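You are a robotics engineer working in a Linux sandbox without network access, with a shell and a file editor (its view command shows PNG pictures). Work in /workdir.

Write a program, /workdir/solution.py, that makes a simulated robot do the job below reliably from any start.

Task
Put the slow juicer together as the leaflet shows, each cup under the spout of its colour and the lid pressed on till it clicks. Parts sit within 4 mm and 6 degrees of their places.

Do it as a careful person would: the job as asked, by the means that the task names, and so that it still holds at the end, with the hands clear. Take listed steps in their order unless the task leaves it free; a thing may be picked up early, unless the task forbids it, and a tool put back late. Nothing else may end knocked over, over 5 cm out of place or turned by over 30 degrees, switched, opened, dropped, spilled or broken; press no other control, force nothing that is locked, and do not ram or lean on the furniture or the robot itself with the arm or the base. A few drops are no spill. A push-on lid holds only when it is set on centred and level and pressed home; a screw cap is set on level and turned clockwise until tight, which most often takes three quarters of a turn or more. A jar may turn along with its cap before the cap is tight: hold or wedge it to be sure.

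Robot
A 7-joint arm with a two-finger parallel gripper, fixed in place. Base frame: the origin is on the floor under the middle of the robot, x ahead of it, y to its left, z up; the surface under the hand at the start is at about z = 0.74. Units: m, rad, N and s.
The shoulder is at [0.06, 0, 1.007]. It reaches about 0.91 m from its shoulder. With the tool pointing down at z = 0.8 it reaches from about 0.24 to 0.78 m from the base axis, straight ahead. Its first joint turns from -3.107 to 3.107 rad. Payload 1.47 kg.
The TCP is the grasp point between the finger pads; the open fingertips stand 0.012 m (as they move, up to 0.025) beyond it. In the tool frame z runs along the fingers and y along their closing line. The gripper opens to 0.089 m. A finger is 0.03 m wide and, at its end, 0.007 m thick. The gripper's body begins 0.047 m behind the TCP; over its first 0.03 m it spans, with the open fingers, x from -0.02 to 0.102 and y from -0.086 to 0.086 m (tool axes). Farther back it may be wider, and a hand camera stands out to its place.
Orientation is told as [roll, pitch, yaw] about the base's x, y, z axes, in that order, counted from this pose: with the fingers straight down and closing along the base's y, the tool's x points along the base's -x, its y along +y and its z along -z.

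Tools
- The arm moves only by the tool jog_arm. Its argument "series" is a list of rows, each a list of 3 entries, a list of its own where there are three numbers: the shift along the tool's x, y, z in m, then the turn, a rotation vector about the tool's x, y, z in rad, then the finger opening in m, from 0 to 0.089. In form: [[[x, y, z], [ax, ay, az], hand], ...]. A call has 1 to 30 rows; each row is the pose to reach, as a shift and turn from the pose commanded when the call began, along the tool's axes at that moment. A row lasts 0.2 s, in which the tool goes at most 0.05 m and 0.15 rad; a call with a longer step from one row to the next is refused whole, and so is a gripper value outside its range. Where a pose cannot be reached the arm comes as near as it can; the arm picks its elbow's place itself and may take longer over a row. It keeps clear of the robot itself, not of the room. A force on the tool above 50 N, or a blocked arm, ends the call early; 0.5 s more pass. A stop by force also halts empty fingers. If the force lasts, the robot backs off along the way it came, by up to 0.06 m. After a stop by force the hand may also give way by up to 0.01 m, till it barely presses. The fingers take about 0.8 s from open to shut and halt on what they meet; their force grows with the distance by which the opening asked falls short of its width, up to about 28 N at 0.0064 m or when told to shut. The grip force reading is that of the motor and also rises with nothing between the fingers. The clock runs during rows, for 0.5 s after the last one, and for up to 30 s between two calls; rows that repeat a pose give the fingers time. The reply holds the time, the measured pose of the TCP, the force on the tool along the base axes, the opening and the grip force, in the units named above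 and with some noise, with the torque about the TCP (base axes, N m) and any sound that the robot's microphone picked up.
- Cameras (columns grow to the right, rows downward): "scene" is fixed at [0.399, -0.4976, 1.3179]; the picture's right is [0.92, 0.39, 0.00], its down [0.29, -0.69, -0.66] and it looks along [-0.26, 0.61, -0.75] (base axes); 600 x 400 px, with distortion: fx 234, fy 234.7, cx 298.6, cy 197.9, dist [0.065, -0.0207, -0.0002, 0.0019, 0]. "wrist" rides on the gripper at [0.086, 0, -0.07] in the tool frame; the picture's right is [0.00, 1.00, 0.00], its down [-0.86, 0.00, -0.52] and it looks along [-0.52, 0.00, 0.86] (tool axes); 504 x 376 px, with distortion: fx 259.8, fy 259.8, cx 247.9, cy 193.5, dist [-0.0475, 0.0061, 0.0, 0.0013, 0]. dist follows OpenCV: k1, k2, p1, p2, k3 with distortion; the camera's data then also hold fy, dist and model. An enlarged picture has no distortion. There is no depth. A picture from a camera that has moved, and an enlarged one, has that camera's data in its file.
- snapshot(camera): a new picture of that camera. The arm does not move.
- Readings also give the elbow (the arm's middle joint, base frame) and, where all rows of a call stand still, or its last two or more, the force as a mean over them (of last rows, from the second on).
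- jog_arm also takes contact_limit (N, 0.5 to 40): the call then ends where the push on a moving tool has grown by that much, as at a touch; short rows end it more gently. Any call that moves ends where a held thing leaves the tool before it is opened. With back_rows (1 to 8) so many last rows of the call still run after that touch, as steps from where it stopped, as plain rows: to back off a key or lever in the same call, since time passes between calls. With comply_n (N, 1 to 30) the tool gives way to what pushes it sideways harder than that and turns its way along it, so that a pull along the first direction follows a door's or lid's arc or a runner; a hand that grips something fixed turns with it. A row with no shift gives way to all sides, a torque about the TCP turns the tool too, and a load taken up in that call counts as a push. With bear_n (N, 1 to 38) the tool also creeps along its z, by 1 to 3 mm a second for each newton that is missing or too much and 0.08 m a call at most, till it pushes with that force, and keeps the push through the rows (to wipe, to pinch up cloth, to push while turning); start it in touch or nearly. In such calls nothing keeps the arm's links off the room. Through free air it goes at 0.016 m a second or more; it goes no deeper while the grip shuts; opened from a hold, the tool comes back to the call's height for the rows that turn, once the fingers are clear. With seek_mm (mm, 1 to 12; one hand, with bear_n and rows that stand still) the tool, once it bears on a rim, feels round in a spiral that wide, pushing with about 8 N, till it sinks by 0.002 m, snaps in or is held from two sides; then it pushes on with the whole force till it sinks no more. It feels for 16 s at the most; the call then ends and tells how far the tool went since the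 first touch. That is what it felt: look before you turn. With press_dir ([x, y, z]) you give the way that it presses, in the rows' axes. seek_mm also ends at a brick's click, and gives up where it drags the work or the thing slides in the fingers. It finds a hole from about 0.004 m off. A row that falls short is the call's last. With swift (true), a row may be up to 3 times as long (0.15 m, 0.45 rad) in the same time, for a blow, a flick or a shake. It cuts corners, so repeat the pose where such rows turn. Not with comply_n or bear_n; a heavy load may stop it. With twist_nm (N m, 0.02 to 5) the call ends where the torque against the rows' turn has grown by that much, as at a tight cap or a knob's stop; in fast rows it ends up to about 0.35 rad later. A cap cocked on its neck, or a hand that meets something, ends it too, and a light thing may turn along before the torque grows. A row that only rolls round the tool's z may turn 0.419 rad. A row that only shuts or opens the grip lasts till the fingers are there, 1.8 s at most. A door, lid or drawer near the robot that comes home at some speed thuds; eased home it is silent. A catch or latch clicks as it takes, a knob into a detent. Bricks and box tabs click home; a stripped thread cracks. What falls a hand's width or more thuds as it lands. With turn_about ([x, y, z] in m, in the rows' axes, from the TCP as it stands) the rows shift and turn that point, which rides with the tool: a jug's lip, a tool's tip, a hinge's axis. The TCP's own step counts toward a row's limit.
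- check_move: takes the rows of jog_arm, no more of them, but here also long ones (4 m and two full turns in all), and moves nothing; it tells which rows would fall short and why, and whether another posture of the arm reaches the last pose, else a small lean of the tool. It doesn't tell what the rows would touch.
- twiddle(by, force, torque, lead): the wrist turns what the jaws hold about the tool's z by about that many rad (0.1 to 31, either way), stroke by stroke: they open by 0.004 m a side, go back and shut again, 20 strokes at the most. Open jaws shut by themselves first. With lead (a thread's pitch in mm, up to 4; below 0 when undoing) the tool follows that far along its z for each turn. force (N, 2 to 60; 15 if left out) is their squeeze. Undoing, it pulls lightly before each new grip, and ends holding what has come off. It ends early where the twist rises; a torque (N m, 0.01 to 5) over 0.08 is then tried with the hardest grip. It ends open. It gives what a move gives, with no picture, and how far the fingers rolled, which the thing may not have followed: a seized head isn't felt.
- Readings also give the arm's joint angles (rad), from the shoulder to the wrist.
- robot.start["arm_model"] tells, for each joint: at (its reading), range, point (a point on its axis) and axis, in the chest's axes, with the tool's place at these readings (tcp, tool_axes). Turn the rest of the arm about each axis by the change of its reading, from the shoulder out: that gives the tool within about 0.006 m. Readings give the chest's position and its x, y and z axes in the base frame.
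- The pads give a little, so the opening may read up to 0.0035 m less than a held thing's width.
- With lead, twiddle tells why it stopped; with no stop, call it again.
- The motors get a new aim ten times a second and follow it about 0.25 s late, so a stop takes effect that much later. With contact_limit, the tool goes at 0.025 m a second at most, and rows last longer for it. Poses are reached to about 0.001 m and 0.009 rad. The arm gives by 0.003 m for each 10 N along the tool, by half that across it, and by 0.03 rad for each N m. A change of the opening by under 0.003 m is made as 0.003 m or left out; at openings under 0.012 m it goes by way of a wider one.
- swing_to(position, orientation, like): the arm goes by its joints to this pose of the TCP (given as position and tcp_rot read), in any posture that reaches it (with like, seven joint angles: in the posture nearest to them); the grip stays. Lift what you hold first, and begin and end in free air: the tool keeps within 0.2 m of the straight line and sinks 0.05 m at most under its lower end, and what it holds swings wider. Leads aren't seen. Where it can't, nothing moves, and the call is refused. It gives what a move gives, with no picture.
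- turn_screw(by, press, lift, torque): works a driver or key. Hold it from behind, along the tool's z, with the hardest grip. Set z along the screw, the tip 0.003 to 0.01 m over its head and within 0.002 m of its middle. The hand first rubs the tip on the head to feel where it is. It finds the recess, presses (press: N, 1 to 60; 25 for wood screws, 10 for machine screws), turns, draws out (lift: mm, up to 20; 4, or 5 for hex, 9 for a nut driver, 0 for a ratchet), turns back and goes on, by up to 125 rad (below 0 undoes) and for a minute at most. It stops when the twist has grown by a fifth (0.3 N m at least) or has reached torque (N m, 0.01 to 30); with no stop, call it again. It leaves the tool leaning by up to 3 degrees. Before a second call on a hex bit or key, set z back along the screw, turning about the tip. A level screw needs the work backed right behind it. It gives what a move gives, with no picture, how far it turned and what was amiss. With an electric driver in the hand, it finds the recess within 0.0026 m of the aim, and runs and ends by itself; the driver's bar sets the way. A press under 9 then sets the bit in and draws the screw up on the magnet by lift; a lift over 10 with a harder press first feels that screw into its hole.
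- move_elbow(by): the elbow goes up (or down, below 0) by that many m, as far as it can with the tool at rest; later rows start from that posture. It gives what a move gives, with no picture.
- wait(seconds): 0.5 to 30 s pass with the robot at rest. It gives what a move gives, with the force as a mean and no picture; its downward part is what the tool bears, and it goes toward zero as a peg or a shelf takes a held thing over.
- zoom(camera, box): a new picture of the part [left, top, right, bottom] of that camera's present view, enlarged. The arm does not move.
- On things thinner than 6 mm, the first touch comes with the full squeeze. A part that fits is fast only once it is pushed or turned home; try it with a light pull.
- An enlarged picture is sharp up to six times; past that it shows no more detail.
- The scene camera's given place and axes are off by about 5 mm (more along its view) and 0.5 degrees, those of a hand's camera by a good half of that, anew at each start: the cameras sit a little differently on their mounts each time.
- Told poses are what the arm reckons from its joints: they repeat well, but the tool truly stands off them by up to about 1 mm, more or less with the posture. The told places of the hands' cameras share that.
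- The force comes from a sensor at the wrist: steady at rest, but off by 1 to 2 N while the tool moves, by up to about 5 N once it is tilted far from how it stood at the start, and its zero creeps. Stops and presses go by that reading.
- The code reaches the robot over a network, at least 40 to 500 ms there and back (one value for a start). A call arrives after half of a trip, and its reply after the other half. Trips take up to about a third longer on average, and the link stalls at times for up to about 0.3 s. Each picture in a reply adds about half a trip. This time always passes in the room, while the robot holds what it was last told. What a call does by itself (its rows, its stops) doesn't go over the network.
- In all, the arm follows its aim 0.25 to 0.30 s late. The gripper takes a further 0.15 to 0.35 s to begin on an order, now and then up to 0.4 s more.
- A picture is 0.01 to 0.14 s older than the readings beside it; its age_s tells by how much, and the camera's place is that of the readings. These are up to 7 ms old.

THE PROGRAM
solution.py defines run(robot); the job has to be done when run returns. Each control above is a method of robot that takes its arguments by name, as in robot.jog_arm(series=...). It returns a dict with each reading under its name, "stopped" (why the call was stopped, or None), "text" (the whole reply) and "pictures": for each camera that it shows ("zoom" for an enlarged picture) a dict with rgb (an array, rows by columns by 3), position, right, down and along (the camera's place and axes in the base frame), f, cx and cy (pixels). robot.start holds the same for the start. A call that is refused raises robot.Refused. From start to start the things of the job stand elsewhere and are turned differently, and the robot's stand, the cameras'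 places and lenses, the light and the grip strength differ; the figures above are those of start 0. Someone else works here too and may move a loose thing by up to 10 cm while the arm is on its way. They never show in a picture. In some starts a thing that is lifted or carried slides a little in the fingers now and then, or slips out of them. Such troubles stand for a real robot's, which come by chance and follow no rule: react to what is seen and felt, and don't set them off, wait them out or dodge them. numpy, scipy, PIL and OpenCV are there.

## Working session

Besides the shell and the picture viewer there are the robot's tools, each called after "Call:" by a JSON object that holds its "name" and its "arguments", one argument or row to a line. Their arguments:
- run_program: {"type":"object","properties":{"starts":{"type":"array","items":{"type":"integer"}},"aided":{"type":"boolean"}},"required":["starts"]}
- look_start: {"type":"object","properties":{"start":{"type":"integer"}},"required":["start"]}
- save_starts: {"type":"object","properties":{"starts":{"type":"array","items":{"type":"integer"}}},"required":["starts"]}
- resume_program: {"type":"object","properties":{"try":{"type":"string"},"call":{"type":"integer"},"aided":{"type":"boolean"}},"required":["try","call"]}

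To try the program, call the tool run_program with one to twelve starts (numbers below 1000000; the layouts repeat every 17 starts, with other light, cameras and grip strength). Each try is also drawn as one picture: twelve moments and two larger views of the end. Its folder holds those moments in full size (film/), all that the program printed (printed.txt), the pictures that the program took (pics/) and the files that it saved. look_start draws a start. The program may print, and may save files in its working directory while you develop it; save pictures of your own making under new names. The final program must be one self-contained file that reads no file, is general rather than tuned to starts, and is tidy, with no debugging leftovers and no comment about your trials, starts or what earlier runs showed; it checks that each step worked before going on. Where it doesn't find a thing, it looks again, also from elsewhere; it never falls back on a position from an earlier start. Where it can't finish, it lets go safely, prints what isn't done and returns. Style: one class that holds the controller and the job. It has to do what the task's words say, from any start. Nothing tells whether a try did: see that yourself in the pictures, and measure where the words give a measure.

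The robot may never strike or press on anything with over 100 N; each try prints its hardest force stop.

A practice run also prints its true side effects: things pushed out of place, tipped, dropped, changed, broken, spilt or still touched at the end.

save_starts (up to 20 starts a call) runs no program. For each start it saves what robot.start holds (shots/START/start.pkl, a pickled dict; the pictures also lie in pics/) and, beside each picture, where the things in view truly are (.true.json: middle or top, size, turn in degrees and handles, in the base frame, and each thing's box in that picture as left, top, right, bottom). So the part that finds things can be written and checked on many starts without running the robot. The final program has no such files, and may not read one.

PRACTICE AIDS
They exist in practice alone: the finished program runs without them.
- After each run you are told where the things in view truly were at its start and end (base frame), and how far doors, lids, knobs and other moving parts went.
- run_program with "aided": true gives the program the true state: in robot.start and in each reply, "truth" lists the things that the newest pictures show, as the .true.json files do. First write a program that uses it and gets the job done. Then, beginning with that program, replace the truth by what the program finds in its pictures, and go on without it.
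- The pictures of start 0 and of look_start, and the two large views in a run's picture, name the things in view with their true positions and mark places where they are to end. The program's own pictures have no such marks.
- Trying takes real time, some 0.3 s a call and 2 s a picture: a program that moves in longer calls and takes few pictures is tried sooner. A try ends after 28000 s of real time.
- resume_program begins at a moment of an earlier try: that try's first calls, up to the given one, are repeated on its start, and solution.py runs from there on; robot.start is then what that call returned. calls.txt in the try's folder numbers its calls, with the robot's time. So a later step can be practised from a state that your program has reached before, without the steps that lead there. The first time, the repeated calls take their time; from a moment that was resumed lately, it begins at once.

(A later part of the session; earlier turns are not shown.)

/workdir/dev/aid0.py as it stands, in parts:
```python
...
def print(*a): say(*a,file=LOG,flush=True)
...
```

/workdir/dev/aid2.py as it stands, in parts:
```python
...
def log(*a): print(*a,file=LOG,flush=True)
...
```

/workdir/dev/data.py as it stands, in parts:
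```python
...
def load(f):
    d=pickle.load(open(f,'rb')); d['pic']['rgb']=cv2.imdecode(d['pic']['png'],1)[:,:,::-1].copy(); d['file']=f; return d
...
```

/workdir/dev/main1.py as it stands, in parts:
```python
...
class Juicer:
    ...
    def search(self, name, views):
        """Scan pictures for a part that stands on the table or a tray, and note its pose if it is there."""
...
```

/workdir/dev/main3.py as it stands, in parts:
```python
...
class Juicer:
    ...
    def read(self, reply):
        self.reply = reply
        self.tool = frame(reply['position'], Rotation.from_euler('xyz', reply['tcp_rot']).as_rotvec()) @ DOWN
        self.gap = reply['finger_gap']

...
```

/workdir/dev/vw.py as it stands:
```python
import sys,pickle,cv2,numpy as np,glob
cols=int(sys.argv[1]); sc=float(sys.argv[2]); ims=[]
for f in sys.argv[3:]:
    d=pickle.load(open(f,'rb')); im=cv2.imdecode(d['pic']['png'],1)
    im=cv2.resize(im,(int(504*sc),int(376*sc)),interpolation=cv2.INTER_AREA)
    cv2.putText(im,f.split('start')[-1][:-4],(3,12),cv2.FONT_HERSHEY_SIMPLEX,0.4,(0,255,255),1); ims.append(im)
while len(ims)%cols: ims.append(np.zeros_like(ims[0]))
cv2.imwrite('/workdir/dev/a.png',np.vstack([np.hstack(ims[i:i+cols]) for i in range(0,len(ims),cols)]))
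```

Call:
{"name": "run_program", "arguments": {
  "starts": [125,131,132,133,134,135,136,137],
  "aided": true
}}

```text
start 125: the program ran to its end; ended at 246 s after 131 calls; force stops 0; side effects: sj juice on the floor; picture: runs/025_start125/film.png
truly, at the start (base frame, m): juicer motor base middle [0.51, 0.383, 0.823], turned -122.0 degrees; juice cup middle [0.567, 0.215, 0.792], turned -47.0 degrees; pulp cup middle [0.301, 0.416, 0.787], turned 23.0 degrees; juicing bowl middle [0.287, 0.626, 0.774], turned -45.0 degrees; wiper cage middle [0.133, 0.651, 0.779], turned -45.0 degrees; strainer basket middle [0.685, 0.293, 0.786], turned 16.0 degrees; auger middle [0.637, 0.15, 0.79], turned -47.0 degrees; pusher middle [0.717, 0.041, 0.789], turned 39.0 degrees; feed chute lid middle [0.769, 0.157, 0.807], turned -47.0 degrees; white drying tray middle [0.691, 0.183, 0.746], turned -47.0 degrees
truly, at the end (base frame, m): juicer motor base middle [0.51, 0.383, 0.823], turned -122.0 degrees; juice cup middle [0.262, -0.164, 0.028], turned 154.0 degrees; pulp cup middle [0.301, 0.416, 0.787], turned 23.0 degrees; juicing bowl middle [0.287, 0.626, 0.774], turned -45.0 degrees; wiper cage middle [0.133, 0.651, 0.779], turned -45.0 degrees; strainer basket middle [0.685, 0.293, 0.786], turned 16.0 degrees; auger middle [0.637, 0.15, 0.79], turned -47.0 degrees; pusher middle [0.717, 0.041, 0.789], turned 39.0 degrees; feed chute lid middle [0.769, 0.157, 0.807], turned -47.0 degrees
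Stopped: the juice cup was not found. Not done: juice cup, pulp cup, bowl, cage, strainer, auger, lid, pusher

start 131: the program ran to its end; ended at 677 s after 366 calls; force stops 0; side effects: none; picture: runs/025_start131/film.png
truly, at the start (base frame, m): juicer motor base middle [0.327, 0.42, 0.823], turned -128.0 degrees; juice cup middle [0.46, 0.223, 0.792], turned -58.0 degrees; pulp cup middle [0.086, 0.55, 0.792], turned -68.0 degrees; juicing bowl middle [0.162, 0.651, 0.774], turned -41.0 degrees; wiper cage middle [0.007, 0.665, 0.779], turned -41.0 degrees; strainer basket middle [0.548, 0.285, 0.786], turned 31.0 degrees; auger middle [0.517, 0.147, 0.79], turned -58.0 degrees; pusher middle [0.558, 0.053, 0.789], turned -58.0 degrees; feed chute lid middle [0.649, 0.129, 0.807], turned -58.0 degrees; white drying tray middle [0.577, 0.169, 0.746], turned -58.0 degrees
truly, at the end (base frame, m): juicer motor base middle [0.327, 0.42, 0.823], turned -128.0 degrees; juice cup middle [0.263, 0.34, 0.799], turned 95.0 degrees; pulp cup middle [0.389, 0.5, 0.799], turned -84.0 degrees; juicing bowl middle [0.326, 0.42, 0.904], turned -128.0 degrees; wiper cage middle [0.326, 0.42, 0.913], turned -70.0 degrees; strainer basket middle [0.327, 0.421, 0.92], turned 55.0 degrees; auger middle [0.327, 0.421, 0.928], turned -9.0 degrees; pusher middle [0.326, 0.42, 1.026], turned 3.0 degrees; feed chute lid middle [0.326, 0.42, 0.985], turned -4.0 degrees

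start 132: the program ran to its end; ended at 193 s after 107 calls; force stops 0; side effects: none; picture: runs/025_start132/film.png
truly, at the start (base frame, m): juicer motor base middle [0.42, 0.406, 0.823], turned 65.0 degrees; juice cup middle [0.476, 0.185, 0.792], turned -138.0 degrees; pulp cup middle [0.159, 0.499, 0.792], turned -52.0 degrees; juicing bowl middle [0.214, 0.618, 0.774], turned -52.0 degrees; wiper cage middle [0.064, 0.661, 0.779], turned -52.0 degrees; strainer basket middle [0.6, 0.289, 0.786], turned 6.0 degrees; auger middle [0.556, 0.14, 0.79], turned -43.0 degrees; pusher middle [0.619, 0.059, 0.789], turned -43.0 degrees; feed chute lid middle [0.688, 0.156, 0.807], turned -43.0 degrees; white drying tray middle [0.608, 0.176, 0.746], turned -43.0 degrees
truly, at the end (base frame, m): juicer motor base middle [0.42, 0.406, 0.823], turned 65.0 degrees; juice cup middle [0.326, 0.675, 0.767], turned 166.0 degrees; pulp cup middle [0.159, 0.499, 0.792], turned -52.0 degrees; juicing bowl middle [0.214, 0.618, 0.774], turned -52.0 degrees; wiper cage middle [0.064, 0.661, 0.779], turned -52.0 degrees; strainer basket middle [0.6, 0.289, 0.786], turned 6.0 degrees; auger middle [0.556, 0.14, 0.79], turned -43.0 degrees; pusher middle [0.619, 0.059, 0.789], turned -43.0 degrees; feed chute lid middle [0.688, 0.156, 0.807], turned -43.0 degrees
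Stopped: the juice cup is out of reach. Not done: juice cup, pulp cup, bowl, cage, strainer, auger, lid, pusher

start 133: the program ran to its end; ended at 1053 s after 748 calls; force stops 0; side effects: none; picture: runs/025_start133/film.png
truly, at the start (base frame, m): juicer motor base middle [0.328, 0.334, 0.823], turned 129.0 degrees; juice cup middle [0.465, 0.18, 0.792], turned -123.0 degrees; pulp cup middle [0.103, 0.489, 0.792], turned -90.0 degrees; juicing bowl middle [0.18, 0.587, 0.774], turned -47.0 degrees; wiper cage middle [0.026, 0.616, 0.779], turned -47.0 degrees; strainer basket middle [0.558, 0.237, 0.786], turned -43.0 degrees; auger middle [0.534, 0.103, 0.79], turned -43.0 degrees; pusher middle [0.597, 0.022, 0.789], turned -43.0 degrees; feed chute lid middle [0.666, 0.119, 0.807], turned -43.0 degrees; white drying tray middle [0.586, 0.139, 0.746], turned -43.0 degrees
truly, at the end (base frame, m): juicer motor base middle [0.328, 0.334, 0.823], turned 129.0 degrees; juice cup middle [0.264, 0.414, 0.799], turned -54.0 degrees; pulp cup middle [0.503, 0.176, 0.773], turned -147.0 degrees; juicing bowl middle [0.18, 0.587, 0.774], turned -47.0 degrees; wiper cage middle [0.026, 0.616, 0.779], turned -47.0 degrees; strainer basket middle [0.558, 0.237, 0.786], turned -43.0 degrees; auger middle [0.542, 0.103, 0.79], turned -45.0 degrees; pusher middle [0.597, 0.022, 0.789], turned -43.0 degrees; feed chute lid middle [0.666, 0.119, 0.807], turned -43.0 degrees
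Stopped: the pulp cup would not go into its place. Not done: pulp cup, bowl, cage, strainer, auger, lid, pusher

start 134: the program ran to its end; ended at 605 s after 326 calls; force stops 0; side effects: none; picture: runs/025_start134/film.png
truly, at the start (base frame, m): juicer motor base middle [0.302, 0.523, 0.823], turned -120.0 degrees; juice cup middle [0.422, 0.317, 0.792], turned -56.0 degrees; pulp cup middle [0.105, 0.572, 0.792], turned -45.0 degrees; juicing bowl middle [0.146, 0.697, 0.774], turned -45.0 degrees; wiper cage middle [-0.008, 0.721, 0.779], turned -45.0 degrees; strainer basket middle [0.542, 0.361, 0.786], turned -142.0 degrees; auger middle [0.481, 0.243, 0.79], turned -56.0 degrees; pusher middle [0.5, 0.164, 0.789], turned -167.0 degrees; feed chute lid middle [0.613, 0.228, 0.807], turned -56.0 degrees; white drying tray middle [0.54, 0.266, 0.746], turned -56.0 degrees
truly, at the end (base frame, m): juicer motor base middle [0.302, 0.523, 0.823], turned -120.0 degrees; juice cup middle [0.251, 0.434, 0.799], turned 74.0 degrees; pulp cup middle [0.352, 0.611, 0.799], turned -85.0 degrees; juicing bowl middle [0.302, 0.523, 0.904], turned -120.0 degrees; wiper cage middle [0.301, 0.524, 0.913], turned -60.0 degrees; strainer basket middle [0.699, 0.316, 0.78], turned 70.0 degrees; auger middle [0.481, 0.243, 0.79], turned -56.0 degrees; pusher middle [0.5, 0.164, 0.789], turned -167.0 degrees; feed chute lid middle [0.613, 0.228, 0.807], turned -56.0 degrees
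Stopped: the strainer would not go into its place. Not done: strainer, auger, lid, pusher

start 135: the program ran to its end; ended at 808 s after 406 calls; force stops 0; side effects: none; picture: runs/025_start135/film.png
truly, at the start (base frame, m): juicer motor base middle [0.698, 0.103, 0.823], turned -172.0 degrees; juice cup middle [0.621, -0.064, 0.792], turned -55.0 degrees; pulp cup middle [0.555, 0.249, 0.787], turned 29.0 degrees; juicing bowl middle [0.717, 0.389, 0.774], turned -90.0 degrees; wiper cage middle [0.625, 0.515, 0.779], turned -90.0 degrees; strainer basket middle [0.724, -0.086, 0.786], turned -93.0 degrees; auger middle [0.606, -0.155, 0.79], turned -93.0 degrees; pusher middle [0.585, -0.255, 0.789], turned -93.0 degrees; feed chute lid middle [0.704, -0.245, 0.807], turned -93.0 degrees
truly, at the end (base frame, m): juicer motor base middle [0.698, 0.103, 0.823], turned -172.0 degrees; juice cup middle [0.597, 0.09, 0.799], turned -18.0 degrees; pulp cup middle [0.8, 0.117, 0.799], turned -67.0 degrees; juicing bowl middle [0.698, 0.103, 0.904], turned -172.0 degrees; wiper cage middle [0.697, 0.103, 0.913], turned -110.0 degrees; strainer basket middle [0.698, 0.103, 0.92], turned -46.0 degrees; auger middle [0.698, 0.103, 0.928], turned -48.0 degrees; pusher middle [0.699, 0.103, 1.026], turned -118.0 degrees; feed chute lid middle [0.698, 0.103, 0.985], turned -46.0 degrees

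start 136: the program ran to its end; ended at 816 s after 458 calls; force stops 0; side effects: none; picture: runs/025_start136/film.png
truly, at the start (base frame, m): juicer motor base middle [0.498, 0.16, 0.823], turned -90.0 degrees; juice cup middle [0.378, 0.033, 0.787], turned 112.0 degrees; pulp cup middle [0.379, 0.38, 0.792], turned -90.0 degrees; juicing bowl middle [0.496, 0.44, 0.774], turned -90.0 degrees; wiper cage middle [0.404, 0.566, 0.779], turned -90.0 degrees; strainer basket middle [0.505, -0.072, 0.786], turned -90.0 degrees; auger middle [0.391, -0.147, 0.79], turned -90.0 degrees; pusher middle [0.37, -0.261, 0.789], turned -24.0 degrees; feed chute lid middle [0.493, -0.232, 0.807], turned -90.0 degrees; white drying tray middle [0.453, -0.16, 0.746], turned -90.0 degrees
truly, at the end (base frame, m): juicer motor base middle [0.498, 0.16, 0.823], turned -90.0 degrees; juice cup middle [0.498, 0.059, 0.799], turned 82.0 degrees; pulp cup middle [0.497, 0.262, 0.799], turned -124.0 degrees; juicing bowl middle [0.528, 0.237, 0.906], turned -114.0 degrees; wiper cage middle [0.404, 0.566, 0.779], turned -90.0 degrees; strainer basket middle [0.505, -0.072, 0.786], turned -90.0 degrees; auger middle [0.391, -0.147, 0.79], turned -90.0 degrees; pusher middle [0.37, -0.261, 0.789], turned -24.0 degrees; feed chute lid middle [0.493, -0.232, 0.807], turned -90.0 degrees
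Stopped: the bowl is out of reach. Not done: bowl, cage, strainer, auger, lid, pusher

start 137: the program ran to its end; ended at 258 s after 134 calls; force stops 0; side effects: none; picture: runs/025_start137/film.png
truly, at the start (base frame, m): juicer motor base middle [0.345, 0.43, 0.823], turned -45.0 degrees; juice cup middle [0.318, 0.237, 0.787], turned -21.0 degrees; pulp cup middle [0.157, 0.417, 0.787], turned 36.0 degrees; juicing bowl middle [0.146, 0.626, 0.774], turned -45.0 degrees; wiper cage middle [-0.008, 0.651, 0.779], turned -45.0 degrees; strainer basket middle [0.536, 0.274, 0.786], turned -64.0 degrees; auger middle [0.501, 0.125, 0.79], turned -39.0 degrees; pusher middle [0.559, 0.05, 0.789], turned -97.0 degrees; feed chute lid middle [0.632, 0.15, 0.807], turned -39.0 degrees; white drying tray middle [0.551, 0.164, 0.746], turned -39.0 degrees
truly, at the end (base frame, m): juicer motor base middle [0.345, 0.43, 0.823], turned -45.0 degrees; juice cup middle [0.416, 0.358, 0.799], turned -95.0 degrees; pulp cup middle [0.273, 0.502, 0.799], turned 59.0 degrees; juicing bowl middle [0.346, 0.429, 0.904], turned -45.0 degrees; wiper cage middle [0.129, 0.892, 0.793], turned -54.0 degrees; strainer basket middle [0.536, 0.274, 0.786], turned -64.0 degrees; auger middle [0.501, 0.125, 0.79], turned -39.0 degrees; pusher middle [0.559, 0.05, 0.789], turned -97.0 degrees; feed chute lid middle [0.632, 0.15, 0.807], turned -39.0 degrees
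Stopped: the cage is out of reach. Not done: cage, strainer, auger, lid, pusher
```

```bash
cd /workdir && python dev/ev2.py 025 34
```

```text
== 025_start125 131 Stopped: the juice cup was not found. Not done: ju | INJECT juice cup #40 [0.4455, 0.2784, 0.8607] thud; searc#57 q0.29 e1052 t98/89; confi#66 q0.46 e1055 t100/89; confi#66 q0.22 e1056 t80/89; searc#75 q0.19 e1049 t93/89; searc#84 q0.2 e909 t26/89; searc#93 q0.31 e933 t34/89; confi#102 q0.3 e942 t29/89; confi#102 q0.4 e931 t153/89; searc#111 q0.18 e925 t27/89; searc#120 q0.22 e914 t27/89; searc#129 q0.19 e897 t89/89 
== 025_start131 366  | still#30 juice cup q0.39 e20 t0/0; confi#50 juice cup q0.81 e6 t180/0; plan juice cup -20/3; still#53 q1.22 e0 t0/0; still#56 q0.89 e1 t0/0; is_se#74 q1.33 e1 t0/0; INJECT pulp cup #91 [0.3924, 0.506, 0.8566] None; stop#95; check#96 q0.38 e4 t2/14; check#97 q1.08 e2 t14/14; left pulp cup 6.7; #98 ['out of reach, approached as far as the arm can: row 7 (row 7: the arm is stretched; sho; check#99 q1.18 e1 t5/5; #100 ['out of reach, approached as far as the arm can: row 3 (row 3: the arm is stretched; sho; #103 ['out of reach, approached as far as the arm can: row 5 (row 5: the arm is stretched; sho; is_se#108 q1.36 e2 t1/0; INJECT bowl #125 [0.3477, 0.3688, 0.9661] None; stop#127; searc#139 q1.06 e1 t2/0; confi#148 q1.24 e1 t0/0; confi#148 q1.06 e3 t180/0; plan bowl 0/3; still#151 q1.13 e0 t0/0; still#154 q0.82 e1 t0/0; is_se#172 q1.08 e0 t0/0; check#242 auger q0.75 e3 t0/0; INJECT pusher #299 [0.4974, 0.2423, 0.872] None; searc#313 q0.98 e4 t3/0; confi#322 q1.22 e2 t1/0; confi#322 q0.37 e3 t179/0; plan pusher 0/0; still#325 q1.37 e1 t0/0; still#328 q1.16 e1 t0/0; is_se#345 q0.88 e1 t0/0 
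== 025_start132 107 Stopped: the juice cup is out of reach. Not done:  | still#30 juice cup q0.08 e68 t0/0; plan juice cup -10/1; still#53 q1.05 e0 t0/0; still#56 q0.85 e0 t0/0; check#63 q0.93 e1 t12/12; SLIP#65 z[0.4765, 0.5312, 0.9111]; searc#78 q0.66 e3 t88/89; confi#87 q0.87 e2 t90/89; confi#87 q0.51 e1 t92/89; searc#96 q0.53 e6 t94/89; confi#105 q0.5 e3 t92/89; confi#105 q0.91 e2 t90/89; plan juice cup 50/1013 
== 025_start133 748 Stopped: the pulp cup would not go into its place. | SLIP#65 z[0.4146, 0.2246, 0.8665]; searc#78 q0.9 e474 t97/95; confi#87 q0.52 e477 t94/95; confi#87 q0.55 e466 t83/95; confi#96 q0.33 e166 t87/95; confi#96 q0.34 e167 t87/95; confi#105 q0.86 e1 t96/95; confi#105 q0.63 e5 t84/95; confi#114 q0.53 e155 t89/95; confi#114 q0.46 e161 t88/95; searc#123 q0.73 e153 t101/95; confi#132 q0.2 e157 t95/95; confi#132 q0.34 e145 t87/95; confi#141 q0.31 e79 t92/95; confi#141 q0.48 e78 t88/95; confi#150 q0.56 e168 t93/95; confi#150 q0.31 e168 t92/95; searc#159 q0.6 e6 t100/95; confi#168 q0.26 e94 t23/95; confi#168 q0.41 e96 t162/95; confi#177 q0.61 e72 t91/95; confi#177 q0.38 e73 t89/95; confi#186 q0.43 e601 t94/95; confi#186 q0.26 e597 t87/95; searc#195 q0.57 e22 t88/95; confi#204 q0.35 e20 t87/95; confi#204 q0.47 e18 t98/95; confi#213 q0.31 e277 t92/95; confi#213 q0.29 e273 t84/95; confi#222 q0.57 e539 t90/95; confi#222 q0.36 e532 t98/95; confi#231 q0.48 e412 t82/95; confi#231 q0.48 e413 t98/95; searc#240 q0.65 e542 t93/95 ...
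== 025_start134 326 Stopped: the strainer would not go into its place. | INJECT juice cup #40 [0.244, 0.4248, 0.8566] None; F#43=11; stop#44; check#45 q0.31 e3 t2/20; check#46 q0.87 e3 t16/20; left juice cup 9.1; stop#51; is_se#56 q1.22 e1 t0/0; check#102 bowl q0.96 e5 t1/0; left bowl 4.3; left bowl 4.4; INJECT cage #125 [0.1483, 0.6227, 0.9288] None; searc#139 q0.84 e2 t0/0; confi#148 q1.2 e1 t0/0; confi#148 q0.9 e2 t180/0; plan cage 0/0; still#151 q1.19 e1 t0/0; still#154 q1.07 e1 t0/0; is_se#171 q0.97 e1 t0/0; INJECT strainer #184 [0.291, 0.5284, 1.0621] thud; searc#197 q0.33 e1 t76/76; confi#206 q1.01 e1 t76/76; confi#206 q0.35 e16 t103/76; plan strainer 60/8; still#209 q1.01 e0 t76/76; still#212 q1.01 e1 t75/75; plan strainer 60/8; still#219 q0.12 e34 t77/75; searc#229 q0.58 e3 t76/75; confi#238 q1.11 e2 t75/75; confi#238 q0.39 e15 t105/75; plan strainer 70/11; still#241 q1.04 e1 t75/75; still#244 q1.1 e0 t73/73 ...
== 025_start135 406  | INJECT pulp cup #59 [0.8094, 0.132, 1.0187] None; searc#72 q0.69 e278 t92/78; confi#81 q0.28 e281 t89/78; confi#81 q0.35 e277 t92/78; confi#90 q1.12 e3 t78/78; confi#90 q0.76 e3 t103/78; plan pulp cup 70/12; still#93 q1.25 e1 t78/78; still#96 q1.3 e1 t78/78; check#100 q1.27 e1 t47/47; stop#104; plan pulp cup 10/59; still#111 q1.13 e1 t0/0; still#114 q1.11 e0 t0/0; check#121 q1.1 e1 t15/15; #122 ['out of reach, approached as far as the arm can: row 16 (row 16: the arm is stretched; s; #123 ['out of reach, approached as far as the arm can: row 1 (row 1: the arm is stretched; sho; check#124 q1.12 e1 t8/8; stop#126; left pulp cup 3.5; is_se#131 q1.26 e0 t0/0; INJECT auger #217 [0.6545, -0.0615, 0.8774] None; searc#231 q0.68 e3 t2/0; confi#240 q1.41 e1 t0/0; confi#240 q0.49 e8 t177/0; plan auger 5/0; still#243 q1.15 e1 t0/0; still#246 q1.01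 e1 t0/0; stop#260; stop#265; is_se#270 q0.97 e1 t0/0; INJECT pusher #320 [0.6698, -0.0705, 1.0191] thud; searc#334 q0.63 e2 t88/85; confi#343 q1.0 e2 t85/85 ...
== 025_start136 458 Stopped: the bowl is out of reach. Not done: bowl, | confi#42 juice cup q1.1 e5 t0/0; confi#42 juice cup q0.79 e7 t177/0; INJECT pulp cup #79 [0.4526, 0.3366, 0.9243] None; searc#93 q0.89 e3 t1/0; confi#102 q0.97 e5 t1/0; confi#102 q0.81 e5 t178/0; plan pulp cup -10/1; still#105 q1.13 e1 t0/0; still#108 q1.06 e1 t0/0; is_se#124 q1.24 e2 t0/0; INJECT bowl #137 [0.5346, 0.1553, 0.9823] None; searc#150 q0.5 e347 t89/46; confi#159 q0.47 e352 t89/46; confi#159 q0.38 e348 t91/46; confi#168 q0.57 e337 t91/46; confi#168 q0.26 e339 t89/46; confi#177 q0.57 e91 t9/46; confi#177 q0.59 e93 t171/46; confi#186 q0.49 e267 t89/46; confi#186 q0.44 e259 t90/46; searc#195 q0.54 e287 t89/46; confi#204 q0.43 e291 t88/46; confi#204 q0.42 e291 t92/46; confi#213 q0.37 e278 t91/46; confi#213 q0.33 e282 t89/46; confi#222 q0.55 e84 t4/46; confi#222 q0.54 e87 t179/46; confi#231 q0.35 e400 t88/46; confi#231 q0.37 e406 t92/46; searc#240 q0.57 e93 t20/46; confi#249 q0.52 e91 t8/46; confi#249 q0.5 e87 t160/46; confi#258 q0.56 e164 t87/46; confi#258 q0.43 e165 t92/46 ...
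== 025_start137 134 Stopped: the cage is out of reach. Not done: cage, | check#89 bowl q0.74 e7 t1/1; left bowl 6.1; INJECT cage #110 [0.218, 0.5787, 1.0328] thud; searc#123 q0.91 e3 t90/90; confi#132 q1.06 e1 t90/90; confi#132 q0.74 e1 t90/90; plan cage 50/1009 
```

```bash
cd /workdir && cat > dev/slips.py <<'EOF'
import re,glob,numpy as np,sys
for d in sorted(glob.glob('/workdir/runs/0*'),key=lambda x:(x.split('/')[-1][:3],int(re.findall(r'start(\d+)',x)[0]))):
    if d.split('/')[-1][:3]<sys.argv[1]: continue
    try: L=open(d+'/log.txt').read().split('\n')
    except: continue
    name=None; t0=None; path=[]; inj=False
    for i,l in enumerate(L):
        if l.startswith('plan'): name=' '.join(l.split()[1:-4])
        m=re.search(r'#(\d+) (\w+) (\d+) (\{.*\})? ?t ([\d.]+) (\[.*?\]) (\[.*?\]) F (\[.*?\]) T (\[.*?\]) g ([\d.]+) ([\d.]+)',l)
        if not m: continue
        p=np.array(eval(m[6])); t=float(m[5]); gf=float(m[11])
        if 'left the' in l and path:
            path.append(p); P=np.array(path); dist=np.linalg.norm(np.diff(P,axis=0),axis=1)
            after=next((x for x in L[i:] if x.startswith('search')),''); tt=re.search(r'ttilt (\d+)',after)
            print(d.split('/')[-1],name,'call',m[1],f'legs {np.round(dist,2).tolist()} total {dist.sum():.2f} up {p[2]-P[0,2]:.3f} dt {t-t0:.1f} gap {m[10]} tilt after',tt and tt[1],'thud' if 'thud' in l else '')
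            path=[]
        elif gf>8 and float(m[10])>.002:
            if not path: t0=t
            path.append(p)
        else: path=[]
EOF
python dev/slips.py 014
```

```text
021_start103 auger call 157 legs [0.04, 0.15, 0.17] total 0.36 up 0.214 dt 8.8 gap 0.0176 tilt after 84 thud
023_start117 juice cup call 36 legs [0.08, 0.11, 0.1, 0.03] total 0.33 up 0.183 dt 10.1 gap 0.0524 tilt after 89 thud
023_start117 juice cup call 88 legs [0.08, 0.06, 0.06, 0.1] total 0.31 up 0.183 dt 12.9 gap 0.0524 tilt after 89 thud
023_start118 auger call 192 legs [0.04, 0.11, 0.18] total 0.32 up 0.216 dt 7.5 gap 0.0181 tilt after 0 thud
024_start119 cage call 122 legs [0.04, 0.16] total 0.19 up 0.036 dt 4.4 gap 0.0 tilt after 0 
024_start119 pusher call 272 legs [0.04] total 0.04 up 0.036 dt 1.8 gap 0.0467 tilt after 0 
024_start123 pulp cup call 268 legs [0.17] total 0.17 up 0.167 dt 3.2 gap 0.0532 tilt after 89 thud
024_start129 auger call 181 legs [0.04, 0.14] total 0.18 up 0.037 dt 4.8 gap 0.018 tilt after 15 
025_start132 juice cup call 65 legs [0.11, 0.12, 0.08, 0.25, 0.08, 0.03] total 0.66 up 0.075 dt 17.6 gap 0.0528 tilt after 89 
025_start133 pulp cup call 65 legs [0.04, 0.07, 0.15, 0.35, 0.08, 0.07] total 0.75 up 0.030 dt 20.5 gap 0.0524 tilt after 95 
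025_start133 pulp cup call 365 legs [0.11] total 0.11 up 0.112 dt 2.5 gap 0.0529 tilt after 89 thud
```

```bash
cd /workdir && cat > dev/lg.sh <<'EOF'
#!/bin/bash
# lg.sh run from to : compact log between call numbers
awk -v a=$2 -v b=$3 '{ if (match($0,/^  #[0-9]+/)) n=substr($0,4,RLENGTH-3)+0; if (n>=a && n<=b) print }' /workdir/runs/$1/log.txt | grep -vE "^  #[0-9]+ swi" | sed -e "s/ T \[[^]]*\]//; s/ q \[[^]]*\]//; s/{'contact_limit': \([0-9]\)}/c\1/; s/ t [0-9.]* / /; s/tyaw.* tilt/tilt/; s/stopped in row \([0-9]*\): the force on the tool.*/STOP\1/" | cut -c1-${4:-150}
EOF
chmod +x dev/lg.sh; dev/lg.sh 025_start134 205 262
```

```text
  #205 jog 2  [0.4286, 0.4077, 1.2506] [0.0, 0.449, -2.304] F [-1.0, 0.5, 0.7] g 0.0288 0.1 
confirm strainer #206 q 1.01 d [-1.1 -2.2 -0.5] [-1.4 -0.5 -0.1] at [0.6802 0.3223 0.7782] err [ 0.2 -0.7 -0.8] ttilt 76 tilt 75.8 0.84
confirm strainer #206 q 0.35 d [13.2 10.4 -4.8] [-3.7 -0.7  0. ] at [0.6921 0.3319 0.7742] err [12.1  8.9 -4.8] ttilt 76 tilt 103.0 0.12
likeness strainer [0.58 0.81]
plan strainer -0.0447 60.0 8.5 0.0
  #208 jog 5  [0.7495, 0.3088, 0.9432] [-0.504, -0.199, 2.705] F [-0.6, 1.0, 0.7] g 0.0288 0.0 
still_there strainer #209 q 1.01 d [-0.   0.5  1.1] [ 0.1 -0.  -0. ] at [0.6801 0.3227 0.7793] err [ 0.1 -0.3  0.3] ttilt 76 tilt 75.8 0.96
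  #210 jog 13 c8 [0.7498, 0.3088, 0.8301] [-0.499, -0.216, 2.712] F [-1.0, 1.2, 0.9] g 0.0288 0.1 
  #211 jog 13 c5 [0.7243, 0.3295, 0.8213] [-0.49, -0.218, 2.71] F [-0.4, 1.0, 0.8] g 0.0288 0.1 
still_there strainer #212 q 1.01 d [-1.7  2.  -0.3] [-3.2 -1.1  0. ] at [0.6797 0.3267 0.7797] err [ 0.7  0.7 -0.3] ttilt 75 tilt 74.8 0.94
  #213 jog 2  [0.7243, 0.3294, 0.8211] [-0.489, -0.218, 2.71] F [-0.8, 1.1, 0.7] g 0.0109 28.2 
  #214 jog 2  [0.7244, 0.3294, 0.8212] [-0.49, -0.218, 2.71] F [-0.6, 0.8, 1.0] g 0.0288 0.1 
  #215 jog 5  [0.7487, 0.3092, 0.8298] [-0.49, -0.218, 2.71] F [-0.9, 0.5, 1.4] g 0.0288 0.0 
plan strainer -0.0447 60.0 8.5 0.0
  #216 jog 9  [0.7486, 0.3101, 1.0559] [-0.607, -0.108, 2.731] F [-0.9, 1.1, 1.5] g 0.0288 0.1 
  #218 jog 5  [0.7498, 0.3188, 0.942] [-0.515, -0.166, 2.772] F [-0.7, 1.1, 0.9] g 0.0288 0.1 
still_there strainer #219 q 0.12 d [ 4.5 -4.9 -4. ] [-0.3  2.5  0. ] at [0.6846 0.3216 0.774 ] err [-28.4  17.6  -6. ] ttilt 75 tilt 77.3 0.71
  #220 jog 5  [0.749, 0.3192, 1.0564] [-0.627, -0.053, 2.784] F [-0.8, 1.0, 1.6] g 0.0288 0.2 
  #222 jog 2  [0.6044, 0.0715, 1.2515] [0.002, 0.452, -3.008] F [-0.3, -0.4, 0.6] g 0.0288 0.0 
  #225 jog 2  [0.559, 0.2323, 1.2506] [0.0, 0.45, -2.708] F [-0.6, 0.1, 0.6] g 0.0288 0.1 
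  #228 jog 2  [0.4687, 0.3676, 1.2497] [0.005, 0.452, -2.401] F [-0.5, 0.4, 0.9] g 0.0288 0.1 
search strainer #229 q 0.58 d [0. 0. 0.] [ 0. -0. -0.] at [0.7142 0.3041 0.7777] err [ 1.2  0.1 -2.3] ttilt 75 tilt 76.0
  #231 jog 2  [0.6003, 0.0992, 1.25] [0.005, 0.452, -2.962] F [-0.3, -0.4, 0.6] g 0.0288 0.0 
  #234 jog 2  [0.5478, 0.2532, 1.25] [-0.003, 0.447, -2.663] F [-0.6, 0.0, 0.7] g 0.0288 0.0 
  #237 jog 2  [0.4525, 0.3853, 1.2509] [-0.008, 0.454, -2.363] F [-0.7, 0.5, 0.8] g 0.0288 0.1 
confirm strainer #238 q 1.11 d [-0.8 -0.8  0.3] [-0.1 -0.8 -0. ] at [0.7133 0.3034 0.7786] err [ 0.3 -0.6 -1.4] ttilt 75 tilt 75.2 0.8
confirm strainer #238 q 0.39 d [ 2.4 11.3 12.4] [-0.6  0.7 -0. ] at [0.7166 0.3149 0.7896] err [ 3.6 10.9  9.6] ttilt 75 tilt 104.7 0.14
likeness strainer [0.45 0.85]
plan strainer -0.0447 70.0 11.3 0.0
  #240 jog 5  [0.7778, 0.3044, 0.9417] [-0.665, 0.016, 2.953] F [-0.7, 1.4, 1.3] g 0.0288 0.0 
still_there strainer #241 q 1.04 d [-0.   0.6  0.3] [ 0.3 -0.3 -0. ] at [0.7131 0.3039 0.779 ] err [ 0.1 -0.1 -1. ] ttilt 75 tilt 74.9 0.94
  #242 jog 12 c8 [0.7759, 0.3053, 0.8357] [-0.637, -0.012, 2.955] F [-0.7, 0.8, 1.3] g 0.0288 0.0 
  #243 jog 12 c5 [0.7475, 0.3175, 0.8266] [-0.639, -0.018, 2.949] F [-0.5, 1.2, 1.0] g 0.0288 0.2 
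still_there strainer #244 q 1.10 d [-7.7  1.5 -0. ] [-0.5 -1.5  0. ] at [0.7053 0.3059 0.7801] err [ 0.3 -0.1  0.1] ttilt 73 tilt 73.4 0.91
  #245 jog 5  [0.7761, 0.3051, 0.8349] [-0.639, -0.018, 2.949] F [-1.2, 1.3, 1.4] g 0.0288 0.0 
plan strainer -0.0447 70.0 10.7 0.0
  #246 jog 9  [0.7749, 0.3053, 1.0561] [-0.735, 0.117, 2.946] F [-0.7, 0.8, 1.0] g 0.0288 0.0 
  #248 jog 5  [0.7666, 0.3091, 0.9434] [-0.637, 0.009, 2.963] F [-0.7, 1.1, 1.2] g 0.0288 0.1 
still_there strainer #249 q 1.00 d [11.9 -3.9 -0.2] [-1.4  1.5 -0. ] at [0.7179 0.3028 0.7788] err [-0.1 -0.2 -1.2] ttilt 75 tilt 74.9 0.92
  #250 jog 12 c8 [0.7811, 0.3063, 0.8355] [-0.626, -0.01, 2.985] F [-0.8, 0.9, 1.1] g 0.0288 0.1 
  #251 jog 13 c5 [0.751, 0.3185, 0.8264] [-0.63, -0.019, 2.985] F [-0.5, 0.9, 1.2] g 0.0288 0.1 
still_there strainer #252 q 1.03 d [-8.2  5.   0.2] [ 1.9 -0.6  0. ] at [0.709  0.3066 0.7795] err [ 0.  -0.4 -0.5] ttilt 74 tilt 74.2 0.95
  #253 jog 5  [0.7818, 0.3067, 0.8347] [-0.63, -0.017, 2.983] F [-1.2, 0.9, 1.6] g 0.0288 0.0 
plan strainer -0.0447 70.0 10.9 0.0
  #254 jog 9  [0.7825, 0.3067, 1.0555] [-0.747, 0.166, 2.976] F [-1.3, 0.8, 1.7] g 0.0288 0.1 
  #256 jog 5  [0.771, 0.3097, 0.9414] [-0.639, -0.009, 2.955] F [-0.6, 1.1, 0.8] g 0.0288 0.1 
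still_there strainer #257 q 0.36 d [ 6.7  4.3 -7. ] [-0.6  0.6  0. ] at [0.716  0.3113 0.772 ] err [-18.    9.3  -8. ] ttilt 75 tilt 74.8 0.78
  #258 jog 5  [0.7708, 0.3096, 1.0574] [-0.719, 0.108, 2.948] F [-0.7, 0.9, 2.1] g 0.0288 0.1 
  #260 jog 2  [0.6061, 0.0604, 1.2506] [0.002, 0.456, -3.028] F [-0.3, -0.3, 0.5] g 0.0288 0.0 
```

```bash
cd /workdir && python dev/vw.py 3 .8 runs/025_start134/v209* runs/025_start134/v212* runs/025_start134/v219* runs/025_start133/v078* runs/025_start133/v105* runs/025_start136/v147* runs/025_start136/v177* runs/025_start132/v087* runs/025_start132/v093*; grep -n "^plan\|^likeness" runs/025_start133/log.txt | cut -d: -f2 | sed 's/pulp cup//; s/likeness/L/' | tr '\n' ';' | cut -c1-1500
```

```text
plan juice cup 0 -10.0 0.9 0.0;plan  0 -10.0 0.9 0.0;L  [0.13 0.37 0.26];L  [0.02];L  [0.35 0.68 0.52];L  [0.02 0.24 0.36];L  [0.01];L  [0.09 0.31];L  [0.13 0.46];L  [0.04];L  [0.08 0.5 ];L  [0.17];L  [0.08 0.38];L  [0.01];L  [0.15 0.47];L  [0.16 0.21 0.05];L  [0.07];L  [0.03];L  [0.04 0.43];L  [0.05];L  [0.06 0.38];L  [0.29 0.45];L  [0.08];L  [0.14 0.3 ];L  [0.18 0.44];L  [0.11];L  [0.09 0.05];plan  0 -70.0 71.4 0.0;L  [0.07 0.25];L  [0.21 0.6  0.48];L  [0.23 0.39];L  [0.09 0.29];L  [0.04 0.21];L  [0.1];L  [0.05 0.24];L  [0.02];L  [0.12];L  [0.34 0.5  0.67];L  [0.16 0.38 0.52];L  [0.2  0.32 0.05];L  [0.2  0.47];L  [0.2  0.45 0.06];L  [0.08];L  [0.04];L  [0.05 0.45];L  [0.05];L  [0.07];L  [0.04 0.44];L  [0.32 0.47];L  [0.12];L  [0.02];L  [0.24 0.3 ];L  [0.07];L  [0.12];plan  0 -70.0 73.0 0.0;plan  0 -70.0 71.6 0.0;plan  0 -70.0 71.7 0.0;plan  0 -70.0 71.0 0.0;plan  0 -70.0 69.9 0.0;plan  0 -70.0 71.0 0.0;plan  0 -70.0 71.4 0.0;plan  0 -70.0 71.2 0.0;plan  0 -70.0 71.3 0.0;plan  0 -70.0 71.5 0.0;
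```

View /workdir/dev/a.png

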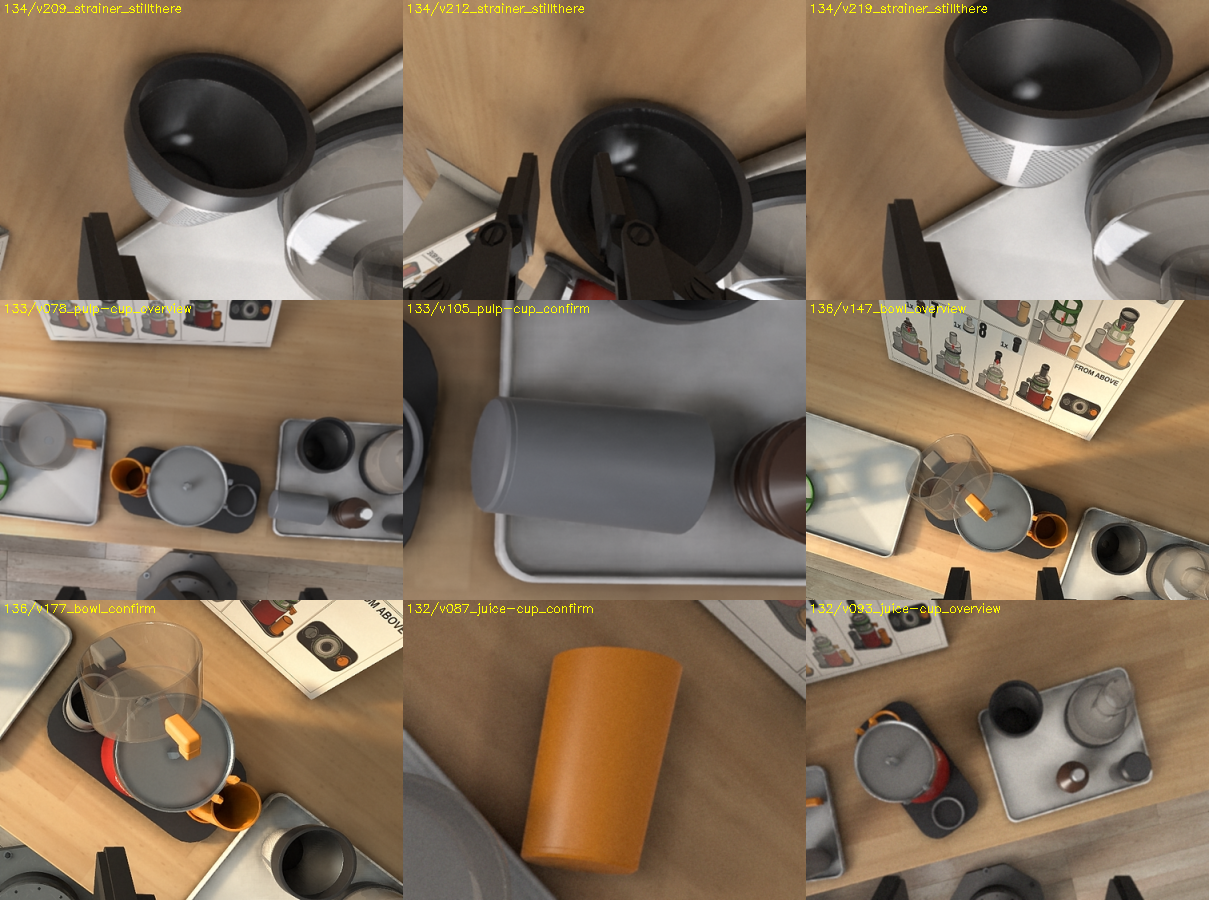

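```bash
cd /workdir && cat > dev/lk.py <<'EOF'
import re,glob,sys,numpy as np,collections
T=collections.defaultdict(list);F=collections.defaultdict(list)
for f in sum([glob.glob(f'/workdir/runs/{a}*/log.txt') for a in sys.argv[1:]],[]):
    es=[]
    for l in open(f):
        m=re.match(r'confirm ([a-z ]+) #.*?(?:err (\[.*?\]).*)?$',l.strip())
        if m: es.append(np.linalg.norm(np.array(m[2].strip('[]').split(),float)) if m[2] else 999)
        m=re.match(r'likeness ([a-z ]+) (\[.*\])',l)
        if m and m[2]!='[]':
            q=np.array(m[2].strip('[]').split(),float).max(); (T if min(es[-2:])<8 else F)[m[1]].append(q)
for n in sorted({*T,*F}): print(n,'true',len(T[n]),np.sort(T[n])[:6],'false',len(F[n]),np.sort(F[n])[-5:])
EOF
python dev/lk.py 024 025; dev/lg.sh 025_start133 358 368 130; grep -n "^INJECT\|left the" runs/025_start133/log.txt | cut -c1-60; python - <<'EOF'
import pickle,numpy as np
m=pickle.load(open('/workdir/shots/0/start.pkl','rb'))['arm_model']; print(m['range'],np.round(m['point'],3).tolist(),m['at'])
EOF
```

```text
auger true 2 [0.84 0.95] false 0 []
bowl true 4 [1.14 1.2  1.2  1.2 ] false 28 [0.44 0.47 0.48 0.48 0.56]
cage true 3 [0.99 1.09 1.13] false 0 []
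juice cup true 6 [0.7  0.73 0.87 0.89 0.93 1.1 ] false 2 [0.01 0.2 ]
pulp cup true 6 [0.42 0.6  0.67 0.68 0.8  0.94] false 50 [0.47 0.47 0.5  0.52 0.57]
pusher true 3 [0.86 1.01 1.2 ] false 0 []
strainer true 4 [0.81 0.82 0.84 0.85] false 0 []
  #359 jog 3  [0.4897, 0.1244, 0.9568] [0.38, 0.427, -0.721] F [-0.2, 0.2, -0.1] g 0.0792 0.0 
still_there pulp cup #360 q 1.04 d [ 0.   0.7 -0.5] [-0.2 -1.   0. ] at [0.4639 0.1772 0.7772] err [-0.1  0.2  0.2] ttilt 95 tilt 
  #361 jog 16 c8 [0.489, 0.1249, 0.8163] [0.384, 0.412, -0.717] F [0.0, 0.3, -0.1] g 0.0792 0.0 
  #362 jog 15 c5 [0.4886, 0.1462, 0.7832] [0.384, 0.403, -0.708] F [-0.3, 0.4, -0.2] g 0.0792 0.2 
still_there pulp cup #363 q 0.95 d [-0.7  0.4 -0.1] [ 0.4 -0.6  0. ] at [0.463  0.1774 0.7776] err [-1.   0.4  0.6] ttilt 95 tilt 
  #364 jog 2  [0.4886, 0.146, 0.7823] [0.386, 0.405, -0.709] F [-0.1, 0.4, 0.0] g 0.0568 18.2 
levels pulp cup [ 90. 234. 240.]
  #365 jog 9  [0.4885, 0.1459, 0.8941] [0.386, 0.402, -0.71] F [-0.2, 0.3, -0.2] g 0.0529 0.0 ['heard: thud', 'stopped in row 9: t
  #366 jog 2  [0.4885, 0.146, 0.8941] [0.386, 0.402, -0.71] F [-0.4, 0.3, -0.4] g 0.0789 0.0 
  #367 jog 5  [0.4886, 0.1456, 0.9303] [0.386, 0.402, -0.71] F [0.0, 0.3, -0.2] g 0.0789 0.2 
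  #368 jog 3  [0.4887, 0.1456, 0.9698] [0.386, 0.402, -0.71] F [-0.1, 0.3, -0.3] g 0.0789 0.0 
72:  #65 jog 16 {'contact_limit': 5} t 137.1 [0.4146, 0.2246
360:  #365 jog 9  t 510.6 [0.4885, 0.1459, 0.8941] [0.386, 0
[[-3.05433, 3.05433], [-2.02458, 2.05949], [-3.05433, 3.05433], [-0.05236, 3.15905], [-3.05433, 3.05433], [-1.65806, 3.10669], [-3.05433, 3.05433]] [[0.06, 0.0, 0.0], [0.06, 0.0, 0.0], [0.017, -0.059, 0.284], [0.06, -0.031, 0.296], [0.351, 0.166, 0.289], [0.351, 0.166, 0.289], [0.413, 0.21, 0.192]] [0.9444, -0.25168, -0.36024, 2.04849, -0.09041, 1.33029, -2.52497]
```

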